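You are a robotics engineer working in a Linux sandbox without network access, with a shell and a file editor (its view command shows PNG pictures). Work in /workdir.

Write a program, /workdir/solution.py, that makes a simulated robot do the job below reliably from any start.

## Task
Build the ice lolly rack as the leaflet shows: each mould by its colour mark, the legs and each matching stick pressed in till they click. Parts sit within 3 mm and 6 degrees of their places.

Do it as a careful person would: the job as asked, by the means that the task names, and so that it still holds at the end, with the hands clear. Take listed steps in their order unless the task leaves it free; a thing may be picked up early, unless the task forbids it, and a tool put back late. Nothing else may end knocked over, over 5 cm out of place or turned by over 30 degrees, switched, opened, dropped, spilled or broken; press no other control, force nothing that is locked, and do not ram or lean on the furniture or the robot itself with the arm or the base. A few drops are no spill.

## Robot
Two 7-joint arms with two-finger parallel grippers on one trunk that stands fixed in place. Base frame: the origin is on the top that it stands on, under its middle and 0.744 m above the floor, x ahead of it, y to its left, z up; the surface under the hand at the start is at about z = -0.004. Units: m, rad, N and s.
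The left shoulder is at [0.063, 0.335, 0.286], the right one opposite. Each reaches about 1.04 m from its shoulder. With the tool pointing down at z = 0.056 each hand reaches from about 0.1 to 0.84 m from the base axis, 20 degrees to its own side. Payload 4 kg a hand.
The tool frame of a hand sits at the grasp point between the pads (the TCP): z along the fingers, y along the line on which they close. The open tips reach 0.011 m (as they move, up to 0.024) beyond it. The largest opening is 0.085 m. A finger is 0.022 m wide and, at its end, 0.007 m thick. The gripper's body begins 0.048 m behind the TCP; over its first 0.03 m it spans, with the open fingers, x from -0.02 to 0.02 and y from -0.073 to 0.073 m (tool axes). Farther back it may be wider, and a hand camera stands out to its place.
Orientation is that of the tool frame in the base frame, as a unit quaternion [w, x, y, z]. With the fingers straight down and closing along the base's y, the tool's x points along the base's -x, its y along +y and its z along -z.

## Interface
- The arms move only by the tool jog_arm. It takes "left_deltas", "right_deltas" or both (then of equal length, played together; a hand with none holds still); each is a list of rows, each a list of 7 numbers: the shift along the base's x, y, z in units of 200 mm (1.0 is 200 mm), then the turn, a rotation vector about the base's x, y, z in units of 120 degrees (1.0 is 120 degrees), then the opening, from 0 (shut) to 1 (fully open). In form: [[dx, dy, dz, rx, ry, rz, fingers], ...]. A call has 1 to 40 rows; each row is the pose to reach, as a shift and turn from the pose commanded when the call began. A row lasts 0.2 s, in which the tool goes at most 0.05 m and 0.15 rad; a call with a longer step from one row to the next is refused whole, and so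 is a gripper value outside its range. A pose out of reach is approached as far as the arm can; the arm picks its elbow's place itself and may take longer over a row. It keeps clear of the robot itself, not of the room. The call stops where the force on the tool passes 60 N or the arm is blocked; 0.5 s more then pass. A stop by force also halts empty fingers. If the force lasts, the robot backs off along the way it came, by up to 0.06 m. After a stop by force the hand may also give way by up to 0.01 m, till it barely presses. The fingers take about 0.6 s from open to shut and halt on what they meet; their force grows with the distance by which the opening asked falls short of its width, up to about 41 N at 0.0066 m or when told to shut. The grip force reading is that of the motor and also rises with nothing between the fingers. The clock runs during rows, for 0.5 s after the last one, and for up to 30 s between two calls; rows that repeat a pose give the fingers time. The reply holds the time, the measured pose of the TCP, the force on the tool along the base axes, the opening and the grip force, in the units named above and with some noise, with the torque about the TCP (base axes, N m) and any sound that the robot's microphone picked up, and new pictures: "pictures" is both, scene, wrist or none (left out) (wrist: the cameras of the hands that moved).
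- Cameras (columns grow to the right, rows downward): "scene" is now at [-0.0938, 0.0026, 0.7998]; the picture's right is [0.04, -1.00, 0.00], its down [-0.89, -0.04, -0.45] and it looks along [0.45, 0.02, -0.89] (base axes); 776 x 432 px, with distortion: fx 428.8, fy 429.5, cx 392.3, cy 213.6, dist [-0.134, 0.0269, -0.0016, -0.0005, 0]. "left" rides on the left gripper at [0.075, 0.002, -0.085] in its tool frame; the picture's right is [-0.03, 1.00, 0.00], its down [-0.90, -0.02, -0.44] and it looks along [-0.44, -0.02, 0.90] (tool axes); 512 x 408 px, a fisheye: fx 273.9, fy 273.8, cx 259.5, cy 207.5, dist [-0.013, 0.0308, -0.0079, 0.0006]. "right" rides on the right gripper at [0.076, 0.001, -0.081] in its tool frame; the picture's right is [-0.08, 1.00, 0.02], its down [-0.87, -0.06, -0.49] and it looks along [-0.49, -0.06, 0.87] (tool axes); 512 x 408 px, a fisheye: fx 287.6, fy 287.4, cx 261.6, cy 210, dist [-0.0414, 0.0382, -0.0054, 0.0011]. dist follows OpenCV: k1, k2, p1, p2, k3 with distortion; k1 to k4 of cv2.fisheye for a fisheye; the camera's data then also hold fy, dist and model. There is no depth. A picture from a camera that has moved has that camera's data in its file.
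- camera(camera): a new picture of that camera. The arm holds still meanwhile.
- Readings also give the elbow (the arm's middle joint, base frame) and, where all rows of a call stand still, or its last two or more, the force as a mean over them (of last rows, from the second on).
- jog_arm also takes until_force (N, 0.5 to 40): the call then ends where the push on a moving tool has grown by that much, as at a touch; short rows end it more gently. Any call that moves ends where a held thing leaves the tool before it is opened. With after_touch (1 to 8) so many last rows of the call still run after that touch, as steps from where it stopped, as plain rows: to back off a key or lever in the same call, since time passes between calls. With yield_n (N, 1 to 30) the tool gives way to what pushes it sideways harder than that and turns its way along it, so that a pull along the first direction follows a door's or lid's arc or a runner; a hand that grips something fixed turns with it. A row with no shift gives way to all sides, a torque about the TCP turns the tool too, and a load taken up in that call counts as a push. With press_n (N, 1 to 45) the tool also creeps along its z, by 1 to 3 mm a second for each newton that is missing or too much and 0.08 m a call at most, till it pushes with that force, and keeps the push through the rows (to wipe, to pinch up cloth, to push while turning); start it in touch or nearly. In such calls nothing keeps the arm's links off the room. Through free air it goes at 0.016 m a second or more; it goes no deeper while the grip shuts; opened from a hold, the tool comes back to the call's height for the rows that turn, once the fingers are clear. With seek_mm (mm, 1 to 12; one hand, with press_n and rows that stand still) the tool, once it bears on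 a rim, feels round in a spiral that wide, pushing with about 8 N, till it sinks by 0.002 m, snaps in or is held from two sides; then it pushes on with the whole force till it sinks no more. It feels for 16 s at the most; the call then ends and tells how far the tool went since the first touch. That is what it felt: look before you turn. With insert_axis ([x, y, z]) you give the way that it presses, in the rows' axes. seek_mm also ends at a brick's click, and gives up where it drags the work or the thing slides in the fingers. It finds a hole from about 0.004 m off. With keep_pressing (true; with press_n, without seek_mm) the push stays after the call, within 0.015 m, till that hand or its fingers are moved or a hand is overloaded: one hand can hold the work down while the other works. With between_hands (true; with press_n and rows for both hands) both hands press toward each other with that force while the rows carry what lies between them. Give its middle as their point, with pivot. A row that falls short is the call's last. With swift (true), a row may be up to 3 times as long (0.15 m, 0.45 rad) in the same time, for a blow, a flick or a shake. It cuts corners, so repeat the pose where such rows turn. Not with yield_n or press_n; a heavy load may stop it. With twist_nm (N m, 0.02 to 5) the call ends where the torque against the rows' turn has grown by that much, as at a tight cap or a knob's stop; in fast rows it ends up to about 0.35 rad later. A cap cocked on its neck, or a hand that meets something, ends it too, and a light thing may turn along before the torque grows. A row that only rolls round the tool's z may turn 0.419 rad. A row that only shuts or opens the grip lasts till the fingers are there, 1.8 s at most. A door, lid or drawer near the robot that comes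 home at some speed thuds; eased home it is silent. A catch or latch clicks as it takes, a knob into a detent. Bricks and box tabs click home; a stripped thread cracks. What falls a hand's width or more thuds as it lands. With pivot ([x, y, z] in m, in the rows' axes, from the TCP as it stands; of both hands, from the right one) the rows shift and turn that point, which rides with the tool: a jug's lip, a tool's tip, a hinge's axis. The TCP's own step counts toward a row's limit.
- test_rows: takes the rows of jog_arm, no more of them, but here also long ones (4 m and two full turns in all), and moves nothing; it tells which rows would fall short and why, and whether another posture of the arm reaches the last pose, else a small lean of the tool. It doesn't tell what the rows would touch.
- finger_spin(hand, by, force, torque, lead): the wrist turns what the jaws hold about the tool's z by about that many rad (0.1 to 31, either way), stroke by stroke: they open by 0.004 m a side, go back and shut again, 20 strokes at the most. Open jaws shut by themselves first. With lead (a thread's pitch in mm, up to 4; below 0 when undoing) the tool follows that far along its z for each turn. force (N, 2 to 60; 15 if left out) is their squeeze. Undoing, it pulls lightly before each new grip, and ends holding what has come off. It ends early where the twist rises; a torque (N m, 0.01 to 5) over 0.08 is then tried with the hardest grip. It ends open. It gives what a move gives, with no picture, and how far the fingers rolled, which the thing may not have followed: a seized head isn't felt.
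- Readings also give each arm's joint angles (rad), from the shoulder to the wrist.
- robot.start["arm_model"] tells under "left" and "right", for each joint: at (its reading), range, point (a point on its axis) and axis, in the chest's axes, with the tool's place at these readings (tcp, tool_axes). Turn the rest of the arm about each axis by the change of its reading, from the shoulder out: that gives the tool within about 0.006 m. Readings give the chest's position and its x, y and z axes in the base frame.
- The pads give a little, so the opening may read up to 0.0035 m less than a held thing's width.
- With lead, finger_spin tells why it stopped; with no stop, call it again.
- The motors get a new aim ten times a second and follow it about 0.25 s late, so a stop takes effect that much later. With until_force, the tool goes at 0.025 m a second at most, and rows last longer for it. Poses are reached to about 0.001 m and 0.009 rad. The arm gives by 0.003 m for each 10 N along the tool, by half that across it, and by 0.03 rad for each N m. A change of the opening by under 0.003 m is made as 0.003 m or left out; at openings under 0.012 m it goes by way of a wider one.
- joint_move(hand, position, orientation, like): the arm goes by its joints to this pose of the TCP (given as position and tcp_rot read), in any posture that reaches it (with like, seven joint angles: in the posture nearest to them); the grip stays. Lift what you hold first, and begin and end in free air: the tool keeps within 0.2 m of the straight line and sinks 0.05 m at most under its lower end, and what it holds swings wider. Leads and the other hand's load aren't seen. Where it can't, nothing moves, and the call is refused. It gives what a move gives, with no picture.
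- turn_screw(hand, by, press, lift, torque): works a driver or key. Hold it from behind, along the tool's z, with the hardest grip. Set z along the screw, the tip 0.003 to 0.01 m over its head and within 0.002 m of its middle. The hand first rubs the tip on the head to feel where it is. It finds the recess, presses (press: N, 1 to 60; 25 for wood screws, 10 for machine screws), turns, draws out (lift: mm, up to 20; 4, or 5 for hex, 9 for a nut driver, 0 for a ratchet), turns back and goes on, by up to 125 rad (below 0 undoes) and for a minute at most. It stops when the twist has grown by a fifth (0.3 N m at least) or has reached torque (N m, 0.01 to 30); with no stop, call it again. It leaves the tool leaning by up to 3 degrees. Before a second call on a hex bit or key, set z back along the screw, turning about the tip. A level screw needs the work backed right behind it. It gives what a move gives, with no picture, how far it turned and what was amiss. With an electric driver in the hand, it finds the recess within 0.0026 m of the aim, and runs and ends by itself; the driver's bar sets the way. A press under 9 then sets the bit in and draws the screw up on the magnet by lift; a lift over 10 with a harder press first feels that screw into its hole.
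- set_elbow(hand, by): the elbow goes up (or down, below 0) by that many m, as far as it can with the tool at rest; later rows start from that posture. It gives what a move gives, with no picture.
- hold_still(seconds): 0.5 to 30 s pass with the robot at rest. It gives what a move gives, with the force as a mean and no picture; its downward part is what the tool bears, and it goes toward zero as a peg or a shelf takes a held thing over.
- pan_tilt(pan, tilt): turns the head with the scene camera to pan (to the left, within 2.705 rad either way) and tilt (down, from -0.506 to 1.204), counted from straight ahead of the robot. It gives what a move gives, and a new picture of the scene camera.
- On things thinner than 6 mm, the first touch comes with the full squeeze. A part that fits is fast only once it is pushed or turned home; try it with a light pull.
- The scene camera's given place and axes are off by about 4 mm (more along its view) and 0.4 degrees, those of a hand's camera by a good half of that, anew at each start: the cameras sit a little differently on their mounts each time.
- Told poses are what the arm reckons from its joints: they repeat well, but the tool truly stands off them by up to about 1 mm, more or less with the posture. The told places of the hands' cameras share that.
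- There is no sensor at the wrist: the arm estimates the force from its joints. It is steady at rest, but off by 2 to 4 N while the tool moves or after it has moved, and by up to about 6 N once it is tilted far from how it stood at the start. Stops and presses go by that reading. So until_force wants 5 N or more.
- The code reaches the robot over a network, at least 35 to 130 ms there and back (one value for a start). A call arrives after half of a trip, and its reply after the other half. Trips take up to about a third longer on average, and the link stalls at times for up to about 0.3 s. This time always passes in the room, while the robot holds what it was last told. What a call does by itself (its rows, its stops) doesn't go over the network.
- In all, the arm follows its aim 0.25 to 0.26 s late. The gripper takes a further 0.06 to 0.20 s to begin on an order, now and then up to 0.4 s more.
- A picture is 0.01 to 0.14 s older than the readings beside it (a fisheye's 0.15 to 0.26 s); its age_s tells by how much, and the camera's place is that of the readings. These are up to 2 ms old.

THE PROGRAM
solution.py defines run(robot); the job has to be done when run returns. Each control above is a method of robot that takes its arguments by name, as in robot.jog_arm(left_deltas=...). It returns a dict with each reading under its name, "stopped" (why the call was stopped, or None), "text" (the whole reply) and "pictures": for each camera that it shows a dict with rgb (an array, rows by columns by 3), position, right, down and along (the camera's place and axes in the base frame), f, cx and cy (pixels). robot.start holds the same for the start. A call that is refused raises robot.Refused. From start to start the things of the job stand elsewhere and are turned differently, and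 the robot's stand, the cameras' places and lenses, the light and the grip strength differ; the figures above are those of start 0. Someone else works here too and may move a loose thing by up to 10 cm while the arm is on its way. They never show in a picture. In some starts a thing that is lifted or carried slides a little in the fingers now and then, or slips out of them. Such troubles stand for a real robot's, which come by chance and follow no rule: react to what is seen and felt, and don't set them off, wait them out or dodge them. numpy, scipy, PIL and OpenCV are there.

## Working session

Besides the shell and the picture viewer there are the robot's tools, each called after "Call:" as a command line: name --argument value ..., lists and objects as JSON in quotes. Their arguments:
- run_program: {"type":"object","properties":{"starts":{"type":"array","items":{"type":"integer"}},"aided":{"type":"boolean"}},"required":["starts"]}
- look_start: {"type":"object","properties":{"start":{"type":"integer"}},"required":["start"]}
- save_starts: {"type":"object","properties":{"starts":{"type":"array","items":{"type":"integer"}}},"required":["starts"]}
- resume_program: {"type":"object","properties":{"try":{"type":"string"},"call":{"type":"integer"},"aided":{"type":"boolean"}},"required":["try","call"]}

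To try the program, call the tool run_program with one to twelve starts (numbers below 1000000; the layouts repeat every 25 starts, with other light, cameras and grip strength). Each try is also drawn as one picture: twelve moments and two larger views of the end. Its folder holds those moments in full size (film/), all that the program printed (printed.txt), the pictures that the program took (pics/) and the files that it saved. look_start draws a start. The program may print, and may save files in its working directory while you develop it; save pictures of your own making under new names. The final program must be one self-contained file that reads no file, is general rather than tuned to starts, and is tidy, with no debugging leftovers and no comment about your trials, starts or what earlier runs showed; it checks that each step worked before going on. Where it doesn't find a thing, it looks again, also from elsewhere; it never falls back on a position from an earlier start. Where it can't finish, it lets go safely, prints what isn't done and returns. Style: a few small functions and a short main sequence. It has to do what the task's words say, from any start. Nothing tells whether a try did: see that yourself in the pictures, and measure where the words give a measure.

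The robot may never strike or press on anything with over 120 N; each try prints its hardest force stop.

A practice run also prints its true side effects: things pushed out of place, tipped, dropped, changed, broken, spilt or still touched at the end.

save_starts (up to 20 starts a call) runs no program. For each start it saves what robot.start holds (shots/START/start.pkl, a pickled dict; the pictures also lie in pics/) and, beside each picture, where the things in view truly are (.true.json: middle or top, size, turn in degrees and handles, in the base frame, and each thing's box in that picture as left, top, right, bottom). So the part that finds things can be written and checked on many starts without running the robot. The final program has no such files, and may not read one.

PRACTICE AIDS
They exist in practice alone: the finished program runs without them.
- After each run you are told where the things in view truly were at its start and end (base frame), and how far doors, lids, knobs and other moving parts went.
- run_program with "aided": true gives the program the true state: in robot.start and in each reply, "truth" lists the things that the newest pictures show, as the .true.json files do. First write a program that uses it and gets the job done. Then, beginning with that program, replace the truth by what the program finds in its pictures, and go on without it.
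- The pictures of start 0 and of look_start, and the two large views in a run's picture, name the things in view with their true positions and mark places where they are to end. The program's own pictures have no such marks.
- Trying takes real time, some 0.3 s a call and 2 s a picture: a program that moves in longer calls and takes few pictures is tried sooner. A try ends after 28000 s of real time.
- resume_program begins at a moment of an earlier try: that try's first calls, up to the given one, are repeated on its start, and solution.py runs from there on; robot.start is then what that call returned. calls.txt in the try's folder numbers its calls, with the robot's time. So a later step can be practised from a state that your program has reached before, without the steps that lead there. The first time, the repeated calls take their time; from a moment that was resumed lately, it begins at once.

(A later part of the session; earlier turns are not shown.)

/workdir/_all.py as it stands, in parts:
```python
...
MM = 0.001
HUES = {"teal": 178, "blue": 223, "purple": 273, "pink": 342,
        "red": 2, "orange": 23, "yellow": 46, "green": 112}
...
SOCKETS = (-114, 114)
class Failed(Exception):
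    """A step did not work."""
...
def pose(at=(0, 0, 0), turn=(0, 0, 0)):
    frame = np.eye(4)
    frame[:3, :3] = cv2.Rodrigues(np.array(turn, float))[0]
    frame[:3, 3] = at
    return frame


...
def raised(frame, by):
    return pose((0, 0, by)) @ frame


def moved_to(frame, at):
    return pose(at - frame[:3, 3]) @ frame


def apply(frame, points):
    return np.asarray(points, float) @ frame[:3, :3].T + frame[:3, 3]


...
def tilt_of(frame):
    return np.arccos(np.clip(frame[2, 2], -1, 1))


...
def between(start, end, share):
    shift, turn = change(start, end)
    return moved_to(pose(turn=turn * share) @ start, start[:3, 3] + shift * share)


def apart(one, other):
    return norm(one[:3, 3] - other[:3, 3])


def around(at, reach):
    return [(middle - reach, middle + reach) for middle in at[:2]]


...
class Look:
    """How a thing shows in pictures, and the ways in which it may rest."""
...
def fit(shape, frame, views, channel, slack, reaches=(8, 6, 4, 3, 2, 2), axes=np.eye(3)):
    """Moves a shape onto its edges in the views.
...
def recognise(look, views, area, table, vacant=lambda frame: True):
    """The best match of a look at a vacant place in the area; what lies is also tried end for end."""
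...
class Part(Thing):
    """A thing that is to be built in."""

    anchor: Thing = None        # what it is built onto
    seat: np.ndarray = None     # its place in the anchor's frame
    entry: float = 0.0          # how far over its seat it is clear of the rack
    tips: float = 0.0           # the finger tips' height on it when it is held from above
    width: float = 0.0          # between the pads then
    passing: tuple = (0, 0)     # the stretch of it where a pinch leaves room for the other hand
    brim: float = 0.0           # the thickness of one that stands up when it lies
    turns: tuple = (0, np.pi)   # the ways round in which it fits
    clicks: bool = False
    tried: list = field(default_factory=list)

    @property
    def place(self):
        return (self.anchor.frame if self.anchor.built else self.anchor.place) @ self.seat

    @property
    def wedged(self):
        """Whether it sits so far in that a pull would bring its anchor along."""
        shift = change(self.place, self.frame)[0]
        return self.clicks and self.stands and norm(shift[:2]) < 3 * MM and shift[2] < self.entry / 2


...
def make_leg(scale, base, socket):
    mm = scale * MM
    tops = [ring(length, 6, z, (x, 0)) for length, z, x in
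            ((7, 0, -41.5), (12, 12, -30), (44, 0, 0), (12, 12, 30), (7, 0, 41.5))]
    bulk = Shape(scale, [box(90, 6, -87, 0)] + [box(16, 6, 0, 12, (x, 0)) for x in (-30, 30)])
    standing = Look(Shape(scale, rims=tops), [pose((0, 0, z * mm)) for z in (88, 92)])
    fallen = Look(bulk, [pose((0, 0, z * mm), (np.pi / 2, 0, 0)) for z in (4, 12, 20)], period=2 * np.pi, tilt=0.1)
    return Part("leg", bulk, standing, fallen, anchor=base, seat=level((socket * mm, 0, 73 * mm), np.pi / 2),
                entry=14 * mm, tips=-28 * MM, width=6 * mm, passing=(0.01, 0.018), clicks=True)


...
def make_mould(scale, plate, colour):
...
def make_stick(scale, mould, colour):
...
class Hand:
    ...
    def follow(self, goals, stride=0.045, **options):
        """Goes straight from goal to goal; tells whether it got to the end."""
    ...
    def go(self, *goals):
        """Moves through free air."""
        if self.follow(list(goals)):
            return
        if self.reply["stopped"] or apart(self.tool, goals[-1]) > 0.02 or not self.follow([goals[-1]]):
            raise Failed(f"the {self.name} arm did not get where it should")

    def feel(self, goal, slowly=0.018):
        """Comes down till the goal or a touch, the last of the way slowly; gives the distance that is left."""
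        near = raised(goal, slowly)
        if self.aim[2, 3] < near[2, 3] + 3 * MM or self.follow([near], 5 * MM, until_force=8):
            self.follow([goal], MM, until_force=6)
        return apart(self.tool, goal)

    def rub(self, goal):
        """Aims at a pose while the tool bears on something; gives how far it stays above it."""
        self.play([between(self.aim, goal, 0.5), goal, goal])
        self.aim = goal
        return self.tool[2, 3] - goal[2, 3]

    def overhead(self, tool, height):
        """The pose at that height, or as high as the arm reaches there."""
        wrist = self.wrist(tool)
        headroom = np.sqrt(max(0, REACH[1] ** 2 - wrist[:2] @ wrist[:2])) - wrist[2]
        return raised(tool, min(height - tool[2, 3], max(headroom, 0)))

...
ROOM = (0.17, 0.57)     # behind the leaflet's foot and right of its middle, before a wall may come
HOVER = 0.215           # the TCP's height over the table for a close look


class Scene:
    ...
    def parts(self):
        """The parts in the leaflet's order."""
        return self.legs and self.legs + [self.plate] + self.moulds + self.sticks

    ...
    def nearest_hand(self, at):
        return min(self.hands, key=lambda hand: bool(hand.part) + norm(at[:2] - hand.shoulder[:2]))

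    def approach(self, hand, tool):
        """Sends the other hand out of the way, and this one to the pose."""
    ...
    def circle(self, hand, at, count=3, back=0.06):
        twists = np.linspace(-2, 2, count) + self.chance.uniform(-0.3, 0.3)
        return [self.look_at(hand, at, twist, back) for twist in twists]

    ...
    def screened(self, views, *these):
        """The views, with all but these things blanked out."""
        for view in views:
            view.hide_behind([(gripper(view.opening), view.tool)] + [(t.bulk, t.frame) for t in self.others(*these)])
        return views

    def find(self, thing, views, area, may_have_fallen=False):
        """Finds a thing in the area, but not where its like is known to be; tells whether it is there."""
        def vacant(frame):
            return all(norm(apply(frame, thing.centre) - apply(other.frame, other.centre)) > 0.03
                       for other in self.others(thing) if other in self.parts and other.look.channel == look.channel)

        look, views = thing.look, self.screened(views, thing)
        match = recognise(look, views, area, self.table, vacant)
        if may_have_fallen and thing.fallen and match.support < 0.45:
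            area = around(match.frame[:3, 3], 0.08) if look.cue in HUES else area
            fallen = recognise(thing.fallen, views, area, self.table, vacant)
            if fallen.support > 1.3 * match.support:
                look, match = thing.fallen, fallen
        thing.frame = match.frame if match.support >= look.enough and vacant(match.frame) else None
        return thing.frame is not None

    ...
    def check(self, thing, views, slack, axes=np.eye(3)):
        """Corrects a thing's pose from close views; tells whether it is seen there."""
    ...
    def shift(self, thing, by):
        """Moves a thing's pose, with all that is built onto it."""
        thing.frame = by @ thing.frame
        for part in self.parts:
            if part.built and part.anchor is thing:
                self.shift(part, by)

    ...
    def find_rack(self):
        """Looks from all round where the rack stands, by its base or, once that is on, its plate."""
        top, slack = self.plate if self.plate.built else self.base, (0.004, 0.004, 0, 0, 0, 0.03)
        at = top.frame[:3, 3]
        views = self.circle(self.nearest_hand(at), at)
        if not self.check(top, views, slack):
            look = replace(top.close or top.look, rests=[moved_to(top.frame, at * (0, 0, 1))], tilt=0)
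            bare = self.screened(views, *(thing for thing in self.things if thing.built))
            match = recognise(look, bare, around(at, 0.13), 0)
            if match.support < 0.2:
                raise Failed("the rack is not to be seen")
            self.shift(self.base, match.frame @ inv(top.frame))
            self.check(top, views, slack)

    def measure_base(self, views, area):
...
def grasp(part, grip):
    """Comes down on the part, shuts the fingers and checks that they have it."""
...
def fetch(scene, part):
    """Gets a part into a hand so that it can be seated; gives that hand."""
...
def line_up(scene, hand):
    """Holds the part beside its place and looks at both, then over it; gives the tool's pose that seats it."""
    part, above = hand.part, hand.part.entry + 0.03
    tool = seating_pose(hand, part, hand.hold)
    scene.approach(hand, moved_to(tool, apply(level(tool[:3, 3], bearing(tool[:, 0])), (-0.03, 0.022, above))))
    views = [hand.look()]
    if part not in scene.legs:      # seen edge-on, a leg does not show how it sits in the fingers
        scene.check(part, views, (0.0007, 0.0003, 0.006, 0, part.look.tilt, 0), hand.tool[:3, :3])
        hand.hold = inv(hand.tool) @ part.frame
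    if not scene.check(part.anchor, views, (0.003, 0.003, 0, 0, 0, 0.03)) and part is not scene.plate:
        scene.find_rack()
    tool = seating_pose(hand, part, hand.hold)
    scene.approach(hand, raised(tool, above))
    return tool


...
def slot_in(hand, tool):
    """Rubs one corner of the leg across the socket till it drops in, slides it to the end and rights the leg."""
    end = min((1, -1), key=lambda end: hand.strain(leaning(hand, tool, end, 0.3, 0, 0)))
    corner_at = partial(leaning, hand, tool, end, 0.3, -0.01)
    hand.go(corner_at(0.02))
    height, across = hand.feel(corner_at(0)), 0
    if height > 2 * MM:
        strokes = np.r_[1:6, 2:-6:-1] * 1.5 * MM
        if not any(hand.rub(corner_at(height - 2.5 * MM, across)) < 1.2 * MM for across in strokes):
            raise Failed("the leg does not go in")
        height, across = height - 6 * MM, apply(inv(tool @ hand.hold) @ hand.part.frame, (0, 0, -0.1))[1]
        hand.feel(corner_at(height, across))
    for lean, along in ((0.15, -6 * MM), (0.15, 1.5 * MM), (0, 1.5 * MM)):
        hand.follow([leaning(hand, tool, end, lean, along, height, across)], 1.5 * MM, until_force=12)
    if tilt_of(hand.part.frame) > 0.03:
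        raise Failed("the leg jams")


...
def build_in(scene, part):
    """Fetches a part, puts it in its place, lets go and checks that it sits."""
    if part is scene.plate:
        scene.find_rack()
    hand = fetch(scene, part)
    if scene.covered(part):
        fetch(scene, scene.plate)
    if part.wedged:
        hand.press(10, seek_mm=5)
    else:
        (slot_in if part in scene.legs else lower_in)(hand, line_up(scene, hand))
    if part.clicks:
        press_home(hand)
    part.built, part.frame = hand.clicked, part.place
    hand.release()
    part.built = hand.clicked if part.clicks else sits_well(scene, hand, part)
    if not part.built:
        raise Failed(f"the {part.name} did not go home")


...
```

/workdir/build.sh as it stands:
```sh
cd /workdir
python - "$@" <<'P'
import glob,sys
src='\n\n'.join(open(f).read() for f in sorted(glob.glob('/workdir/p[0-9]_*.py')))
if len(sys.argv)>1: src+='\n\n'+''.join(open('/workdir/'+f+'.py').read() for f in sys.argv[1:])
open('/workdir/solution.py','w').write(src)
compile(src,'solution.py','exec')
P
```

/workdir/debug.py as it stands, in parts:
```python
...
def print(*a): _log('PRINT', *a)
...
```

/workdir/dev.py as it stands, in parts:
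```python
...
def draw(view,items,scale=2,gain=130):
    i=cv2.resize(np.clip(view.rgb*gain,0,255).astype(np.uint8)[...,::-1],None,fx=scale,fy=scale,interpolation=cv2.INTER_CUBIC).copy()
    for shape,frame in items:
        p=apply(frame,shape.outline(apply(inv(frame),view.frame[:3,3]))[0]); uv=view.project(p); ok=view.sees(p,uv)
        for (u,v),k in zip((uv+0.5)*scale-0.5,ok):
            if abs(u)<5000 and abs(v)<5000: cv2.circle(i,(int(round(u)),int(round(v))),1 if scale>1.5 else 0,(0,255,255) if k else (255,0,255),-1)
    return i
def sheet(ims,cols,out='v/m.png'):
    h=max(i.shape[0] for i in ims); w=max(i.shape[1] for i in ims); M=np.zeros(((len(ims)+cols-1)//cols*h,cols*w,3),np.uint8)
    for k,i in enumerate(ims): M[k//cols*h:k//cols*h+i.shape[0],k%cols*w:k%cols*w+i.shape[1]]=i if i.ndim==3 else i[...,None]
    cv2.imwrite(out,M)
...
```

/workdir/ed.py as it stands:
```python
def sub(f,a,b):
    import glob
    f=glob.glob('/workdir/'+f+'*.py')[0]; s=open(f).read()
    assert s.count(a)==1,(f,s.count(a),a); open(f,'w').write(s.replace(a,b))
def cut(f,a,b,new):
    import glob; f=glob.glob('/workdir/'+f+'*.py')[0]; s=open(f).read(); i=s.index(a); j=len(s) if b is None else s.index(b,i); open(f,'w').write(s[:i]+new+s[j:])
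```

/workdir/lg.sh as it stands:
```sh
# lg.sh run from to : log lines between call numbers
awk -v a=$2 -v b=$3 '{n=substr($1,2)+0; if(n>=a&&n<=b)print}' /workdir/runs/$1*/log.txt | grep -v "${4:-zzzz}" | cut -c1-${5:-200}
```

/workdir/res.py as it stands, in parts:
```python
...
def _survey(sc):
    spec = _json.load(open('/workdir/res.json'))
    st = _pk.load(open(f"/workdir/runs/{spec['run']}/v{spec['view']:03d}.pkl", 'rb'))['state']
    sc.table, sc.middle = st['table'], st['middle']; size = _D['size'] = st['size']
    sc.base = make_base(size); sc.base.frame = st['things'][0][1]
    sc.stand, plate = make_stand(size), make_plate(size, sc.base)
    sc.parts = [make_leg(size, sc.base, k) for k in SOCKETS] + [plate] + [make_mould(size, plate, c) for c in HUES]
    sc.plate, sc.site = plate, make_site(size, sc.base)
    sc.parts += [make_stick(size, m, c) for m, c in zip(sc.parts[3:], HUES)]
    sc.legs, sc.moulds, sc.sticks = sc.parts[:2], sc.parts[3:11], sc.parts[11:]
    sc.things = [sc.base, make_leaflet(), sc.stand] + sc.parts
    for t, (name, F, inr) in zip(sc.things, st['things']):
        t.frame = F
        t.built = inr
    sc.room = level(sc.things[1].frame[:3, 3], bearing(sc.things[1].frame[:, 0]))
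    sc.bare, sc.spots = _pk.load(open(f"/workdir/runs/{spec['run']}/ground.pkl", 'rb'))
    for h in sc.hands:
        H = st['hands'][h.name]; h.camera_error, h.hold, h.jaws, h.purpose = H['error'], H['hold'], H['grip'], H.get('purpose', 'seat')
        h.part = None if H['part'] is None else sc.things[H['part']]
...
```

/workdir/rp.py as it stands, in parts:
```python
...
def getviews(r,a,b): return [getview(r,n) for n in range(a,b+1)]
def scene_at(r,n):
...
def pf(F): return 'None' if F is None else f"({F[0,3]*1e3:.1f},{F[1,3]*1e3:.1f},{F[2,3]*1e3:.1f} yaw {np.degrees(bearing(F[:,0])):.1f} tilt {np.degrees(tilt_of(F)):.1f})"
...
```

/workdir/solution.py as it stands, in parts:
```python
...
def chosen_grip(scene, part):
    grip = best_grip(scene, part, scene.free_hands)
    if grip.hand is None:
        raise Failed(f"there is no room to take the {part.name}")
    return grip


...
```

```bash
cd /workdir && cat ed.py; cat > e4.py <<'E'
from ed import sub, cut
sub('p5_','''        top, slack = self.plate if self.plate.built else self.base, (0.004, 0.004, 0, 0, 0, 0.03)
        at = top.frame[:3, 3]
        views = self.circle(self.nearest_hand(at), at)
        if not self.check(top, views, slack):
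            look = replace(top.close or top.look, rests=[moved_to(top.frame, at * (0, 0, 1))], tilt=0)
            bare = self.screened(views, *(thing for thing in self.things if thing.built))
            match = recognise(look, bare, around(at, 0.13), 0)
            if match.support < 0.2:
                raise Failed("the rack is not to be seen")
            self.shift(self.base, match.frame @ inv(top.frame))
            self.check(top, views, slack)
''','''        top = self.plate if self.plate.built else self.base
        at = top.frame[:3, 3]
        views = self.circle(self.nearest_hand(at), at)
        if self.check(top, views, NUDGED):
            return
        look = replace(top.close or top.look, rests=[moved_to(top.frame, at * (0, 0, 1))], tilt=0)
        views = self.screened(views, *(thing for thing in self.things if thing.built))
        rough = recognise(look, views, around(at, 0.13), 0).frame
        guesses = [raised(rough, at[2] - rough[2, 3]) @ pose((x * MM, 0, 0)) for x in range(-15, 16, 3)]
        match = max((fit(look.shape, guess, views, look.channel, (*NUDGED, 0)) for guess in guesses),
                    key=lambda match: match.support)
        if match.support < 0.7 * look.enough:
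            raise Failed("the rack is not to be seen")
        self.shift(self.base, match.frame @ inv(top.frame))
''')
sub('p5_','''HOVER = 0.215           # the TCP's height over the table for a close look
''','''HOVER = 0.215           # the TCP's height over the table for a close look
NUDGED = (0.003, 0.003, 0, 0, 0, 0.03)      # how far the rack may have shifted and turned since it was seen
''')
sub('p7_','''if not scene.check(part.anchor, views, (0.003, 0.003, 0, 0, 0, 0.03)) and''','''if not scene.check(part.anchor, views, NUDGED) and''')
sub('p7_','''scene.check(part.anchor, views, (0.003, 0.003, 0, 0, 0, 0.03))''','''scene.check(part.anchor, views, NUDGED)''')
sub('p7_','''    hand.go(corner_at(0.02))
    height, across = hand.feel(corner_at(0)), 0
    if height > 2 * MM:
        strokes = np.r_[1:6, 2:-6:-1] * 1.5 * MM
        if not any(hand.rub(corner_at(height - 2.5 * MM, across)) < 1.2 * MM for across in strokes):
''','''    across, *strokes = np.arange(4, -9, -1.5) * MM
    hand.go(corner_at(0.035, across))
    height = hand.feel(corner_at(0, across), 0.035)
    if height > 2 * MM:
        if not any(hand.rub(corner_at(height - 2.5 * MM, stroke)) < 1.2 * MM for stroke in strokes):
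''')
sub('p7_','''    if tilt_of(hand.part.frame) > 0.03:
        raise Failed("the leg jams")''','''    if tilt_of(hand.part.frame) > 0.03 and not hand.clicked:
        raise Failed("the leg jams")''')
sub('p7_','''        fetch(scene, scene.plate)
    if part.wedged:''','''        fetch(scene, scene.plate)
    part.offers += 1
    if part.offers % 2 == 0:        # should it not go in this time either, it is to be taken anew
        hand.purpose = "carry"
    if part.wedged:''')
sub('p3_','''    tried: list = field(default_factory=list)
''','''    tried: list = field(default_factory=list)   # the tool's poses in which it was grasped
    offers: int = 0             # how often it was brought to its place
''')
sub('p5_','match.support < 0.45:','match.support < look.enough + 0.22:')
sub('p3_','''    fallen = Look(bulk, [pose((0, 0, z * mm), (np.pi / 2, 0, 0)) for z in (4, 12, 20)], period=2 * np.pi, tilt=0.1)
''','''    leans = [np.zeros(3)] + [lean * axis for lean in (-0.45, -0.2, 0.2, 0.45) for axis in np.eye(3)[:2]]
    rests = [pose((0, 0, (z + 45 * norm(lean)) * mm), lean) @ pose((0, -40 * mm, 0), (np.pi / 2, 0, 0))
             for z, lean in product((4, 11), leans)]
    fallen = Look(bulk, rests, period=2 * np.pi, tilt=0.1, guesses=30)
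''')
sub('res','''    sc.parts = [make_leg(size, sc.base, k) for k in SOCKETS] + [plate] + [make_mould(size, plate, c) for c in HUES]
''','''    sc.legs = [make_leg(size, sc.base, k) for k in st['sockets']]; sc.moulds = [make_mould(size, plate, c) for c in HUES]
''') if 0 else None
s=open('res.py').read()
s=s.replace('''    sc.parts = [make_leg(size, sc.base, k) for k in SOCKETS] + [plate] + [make_mould(size, plate, c) for c in HUES]
''','''    sc.legs = [make_leg(size, sc.base, k) for k in st['sockets']]; sc.moulds = [make_mould(size, plate, c) for c in HUES]
''').replace('''    sc.parts += [make_stick(size, m, c) for m, c in zip(sc.parts[3:], HUES)]
    sc.legs, sc.moulds, sc.sticks = sc.parts[:2], sc.parts[3:11], sc.parts[11:]
''','''    sc.sticks = [make_stick(size, m, c) for m, c in zip(sc.moulds, HUES)]
''')
open('res.py','w').write(s)
E
python e4.py; sh lg.sh 026_start213 106 120 "zzz" 170; grep -c rub runs/026_*/log.txt | tr '\n' ' '
```

```text
def sub(f,a,b):
    import glob
    f=glob.glob('/workdir/'+f+'*.py')[0]; s=open(f).read()
    assert s.count(a)==1,(f,s.count(a),a); open(f,'w').write(s.replace(a,b))
def cut(f,a,b,new):
    import glob; f=glob.glob('/workdir/'+f+'*.py')[0]; s=open(f).read(); i=s.index(a); j=len(s) if b is None else s.index(b,i); open(f,'w').write(s[:i]+new+s[j:])
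[106 216]   view 20 right (220.6,-325.7,137.4 yaw -5.0 tilt 160.6)
[106 216]   fit line_up base sup 0.73 seen 302 moved [-0.4 -0.9  0. ] [ 0.   0.  -0.3] 
[109 224]    right {'until_force': 6} pos [0.2636, -0.3521, 0.1116] F [-1.0, 0.3, 3.0] open 0.006 heard None TOUCH
[109 224]   feel left 2.9
[110 225]    rub 2.4
[111 226]    rub 2.3
[112 227]    rub 0.2
[113 229]    right {'until_force': 6} pos [0.262, -0.3552, 0.1063] F [0.0, 1.4, 1.5] open 0.006 heard None None
[113 229]   feel left 0.8
[114 231]    right {'until_force': 12} pos [0.2528, -0.3543, 0.1024] F [-1.2, 0.2, -0.1] open 0.006 heard None None
[115 233]    right {'until_force': 12} pos [0.2603, -0.3548, 0.1028] F [-1.0, 3.4, 2.3] open 0.006 heard None None
[116 236]    right {'until_force': 12} pos [0.2487, -0.3536, 0.099] F [-0.5, 2.6, 3.4] open 0.006 heard None None
[117 238]    right {'press_n': 18} pos [0.2487, -0.3534, 0.0914] F [-3.1, 4.5, 15.1] open 0.006 heard snap None
[118 241]    right {'press_n': 1} pos [0.2486, -0.3533, 0.0914] F [-1.9, 4.6, 0.1] open 0.006 heard None None
runs/026_start202/log.txt:8 runs/026_start203/log.txt:13 runs/026_start204/log.txt:11 runs/026_start205/log.txt:0 runs/026_start209/log.txt:10 runs/026_start210/log.txt:10 runs/026_start211/log.txt:16 runs/026_start212/log.txt:1 runs/026_start213/log.txt:5 runs/026_start219/log.txt:26 runs/026_start220/log.txt:11 runs/026_start224/log.txt:19 
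```

```bash
cd /workdir && python - <<'E'
from ed import sub
sub('p7_','''    height = hand.feel(corner_at(0, across), 0.035)
    if height > 2 * MM:
''','''    height = hand.feel(corner_at(-4 * MM, across), 0.04) - 4 * MM
    if height > -2 * MM:
''')
E
grep -n "view\|recognise leg\|PRINT" runs/026_start211/log.txt | sed -n 22,42p | cut -c1-170
```

```text
81:[104 217]   view 20 left (292.4,37.6,121.7 yaw -3.8 tilt 179.7)
114:[131 262]   view 21 left (300.4,479.5,207.2 yaw 75.0 tilt 179.7)
115:[136 269]   view 22 left (300.1,480.3,207.0 yaw -11.0 tilt 179.8)
123:[146 292]   view 23 left (307.1,256.8,121.7 yaw -3.7 tilt 179.8)
141:[164 324] PRINT the leg did not go home; trying again
144:[169 333]   view 24 left (333.9,237.9,207.5 yaw -89.5 tilt 179.9)
145:[174 340]   view 25 left (334.2,237.6,207.5 yaw -3.7 tilt 179.9)
147:[179 349]   view 26 left (304.0,186.2,207.4 yaw -119.7 tilt 179.8)
148:[184 357]   view 27 left (393.9,232.4,207.4 yaw -5.4 tilt 179.7)
149:[189 365]   view 28 left (314.5,294.4,207.6 yaw 109.2 tilt 179.9)
150:[189 365]   recognise leg  sup 0.51 seen 78 (263.7,105.7,76.4 yaw 86.2 tilt 0.0) err [-56.3  92.7  -7.6] dyaw 0.2 truetilt 0 age 0 0.2s
156:[201 395] PRINT the fingers missed the leg; trying again
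159:[206 404]   view 29 right (264.1,105.6,207.0 yaw 0.3 tilt 179.7)
160:[211 411]   view 30 right (263.8,105.4,207.5 yaw 86.6 tilt 179.7)
162:[218 425]   view 31 left (207.6,84.3,206.9 yaw -159.5 tilt 179.9)
163:[223 433]   view 32 left (306.1,64.1,207.2 yaw -44.8 tilt 179.9)
164:[228 442]   view 33 left (284.0,162.6,207.8 yaw 69.6 tilt 179.8)
165:[228 442]   recognise leg  sup 0.34 seen 78 (302.2,240.6,75.4 yaw -4.9 tilt 0.0) err [-38.8 -34.4   1.4] dyaw 7.1 truetilt 27 age 0 0.2s
166:[228 442]   recognise leg FALLEN sup 0.49 seen 110 (337.8,234.6,15.2 yaw -4.0 tilt 95.4) err [ -0.7  -4.7 -19.4] dyaw 8.0 truetilt 27 age 0 0.8s
173:[236 468] PRINT the fingers missed the leg; trying again
176:[241 477]   view 34 left (337.4,234.5,207.5 yaw -5.4 tilt 179.9)
```

```bash
cd /workdir && cat > t35.py <<'E'
from rp import *
r='026_start211'; sc=scene_at(r,26); sc.shift(sc.base, scene_at(r,18).base.frame@inv(sc.base.frame)); views=getviews(r,26,28); leg=sc.legs[1]
print([t for t in views[0].P['truth'] if 'leg' in t['name']])
at=leg.frame[:3,3]
for look in (leg.look,leg.fallen):
    t=time.time(); m=recognise(look,sc.screened(views,leg),around(at,0.16),sc.table); print(m.support,pf(m.frame),time.time()-t)
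sheet([draw(v,[(look.shape,m.frame)],1)[::-1,::-1] for v in views],3)
E
python t35.py
```

```text
[{'name': 'rack leg', 'centre': [0.341, 0.275, 0.038], 'size': [0.006, 0.086, 0.095], 'yaw': 78.0, 'tilt': 27, 'foot_top_z': [-0.006, 0.081]}, {'name': 'rack leg', 'centre': [0.32, 0.013, 0.048], 'size': [0.006, 0.086, 0.095], 'yaw': -94.0, 'tilt': 0, 'foot_top_z': [0.0, 0.095]}]
0.5117150890346767 (263.7,105.7,76.4 yaw 86.2 tilt 0.0) 0.28339719772338867
0.35964310226492796 (246.9,405.6,9.3 yaw 170.9 tilt 89.1) 3.8866665363311768
```

View /workdir/v/m.png

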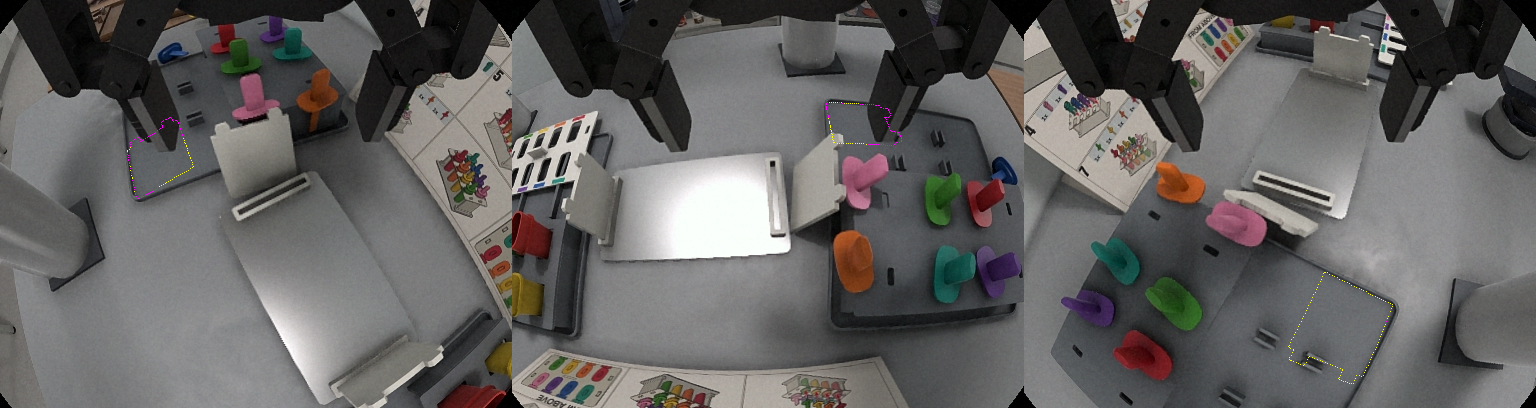

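```bash
cd /workdir && python - <<'E'
from ed import sub, cut
cut('p3_','    leans = [np.zeros(3)]','    fallen = Look(bulk','''    leans = [pose(turn=(tilt, 0, 0)) for tilt in np.arange(1, 12) * np.pi / 12]
    leans += [pose(turn=(0, roll, 0)) @ pose(turn=(np.pi / 2, 0, 0)) for roll in (-0.5, -0.25, 0.25, 0.5)]
    rests = [raised(lean, z - apply(lean, bulk.points)[:, 2].min()) for z, lean in product((MM, 7 * MM), leans)]
''')
sub('p4_','''        near = raised(goal, slowly)
        if self.aim[2, 3] < near[2, 3] + 3 * MM or self.follow([near], 5 * MM, until_force=8):
''','''        way = apart(self.aim, goal)
        if way < slowly + 3 * MM or self.follow([between(goal, self.aim, slowly / way)], 5 * MM, until_force=8):
''')
sub('p4_','"""Comes down till the goal or a touch,','"""Goes on till the goal or a touch,')
sub('p7_','''    hand = grip.hand
    scene.approach(hand, hand.overhead(grip.tool, scene.table + HOVER))
    grasp(part, grip)
''','''    hand, lean = grip.hand, part.frame[:3, 2] * (1, 1, 0) * part.stands
    hover = hand.overhead(grip.tool, scene.table + HOVER)
    scene.approach(hand, pose(lean * apart(hover, grip.tool)) @ hover)
    grasp(part, grip)
''')
E
python t35.py
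```

```text
[{'name': 'rack leg', 'centre': [0.341, 0.275, 0.038], 'size': [0.006, 0.086, 0.095], 'yaw': 78.0, 'tilt': 27, 'foot_top_z': [-0.006, 0.081]}, {'name': 'rack leg', 'centre': [0.32, 0.013, 0.048], 'size': [0.006, 0.086, 0.095], 'yaw': -94.0, 'tilt': 0, 'foot_top_z': [0.0, 0.095]}]
0.5117150890346767 (263.7,105.7,76.4 yaw 86.2 tilt 0.0) 0.2818875312805176
0.7768542199488492 (346.1,290.2,70.0 yaw 166.7 tilt 26.6) 6.676455020904541
```

View /workdir/v/m.png

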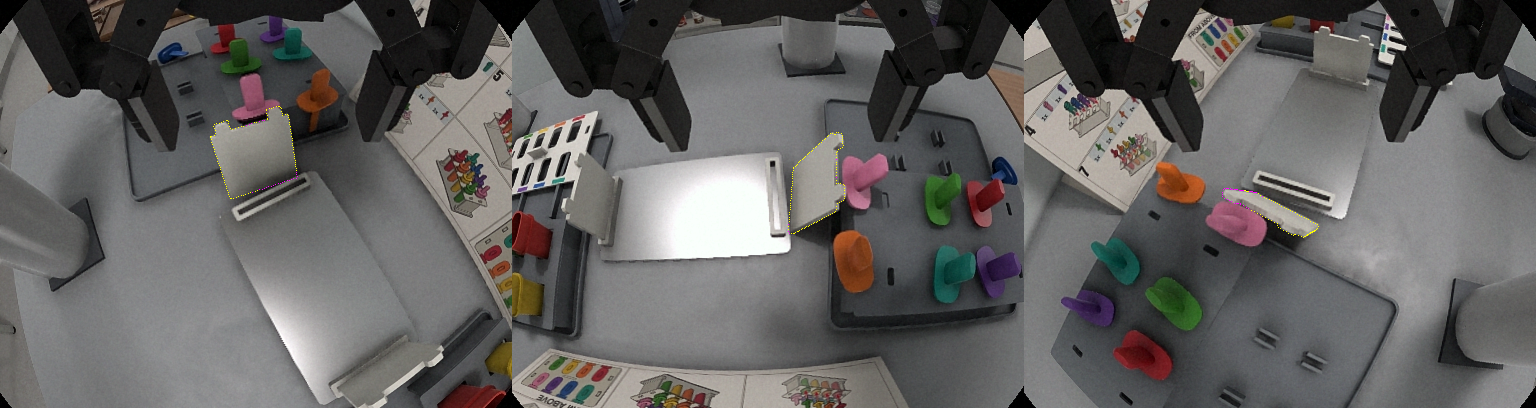

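```bash
cd /workdir && python - <<'E'
from ed import sub, cut
sub('p7_','''        grasp(part, chosen_grip(scene, part))
        left.part = None''','''        grip = chosen_grip(scene, part)
        right.go(raised(grip.tool, 0.05))
        grasp(part, grip)
        left.part = None''')
E
sh build.sh debug && python -m pyflakes solution.py 2>/dev/null | head
```

```text
(no output)
```

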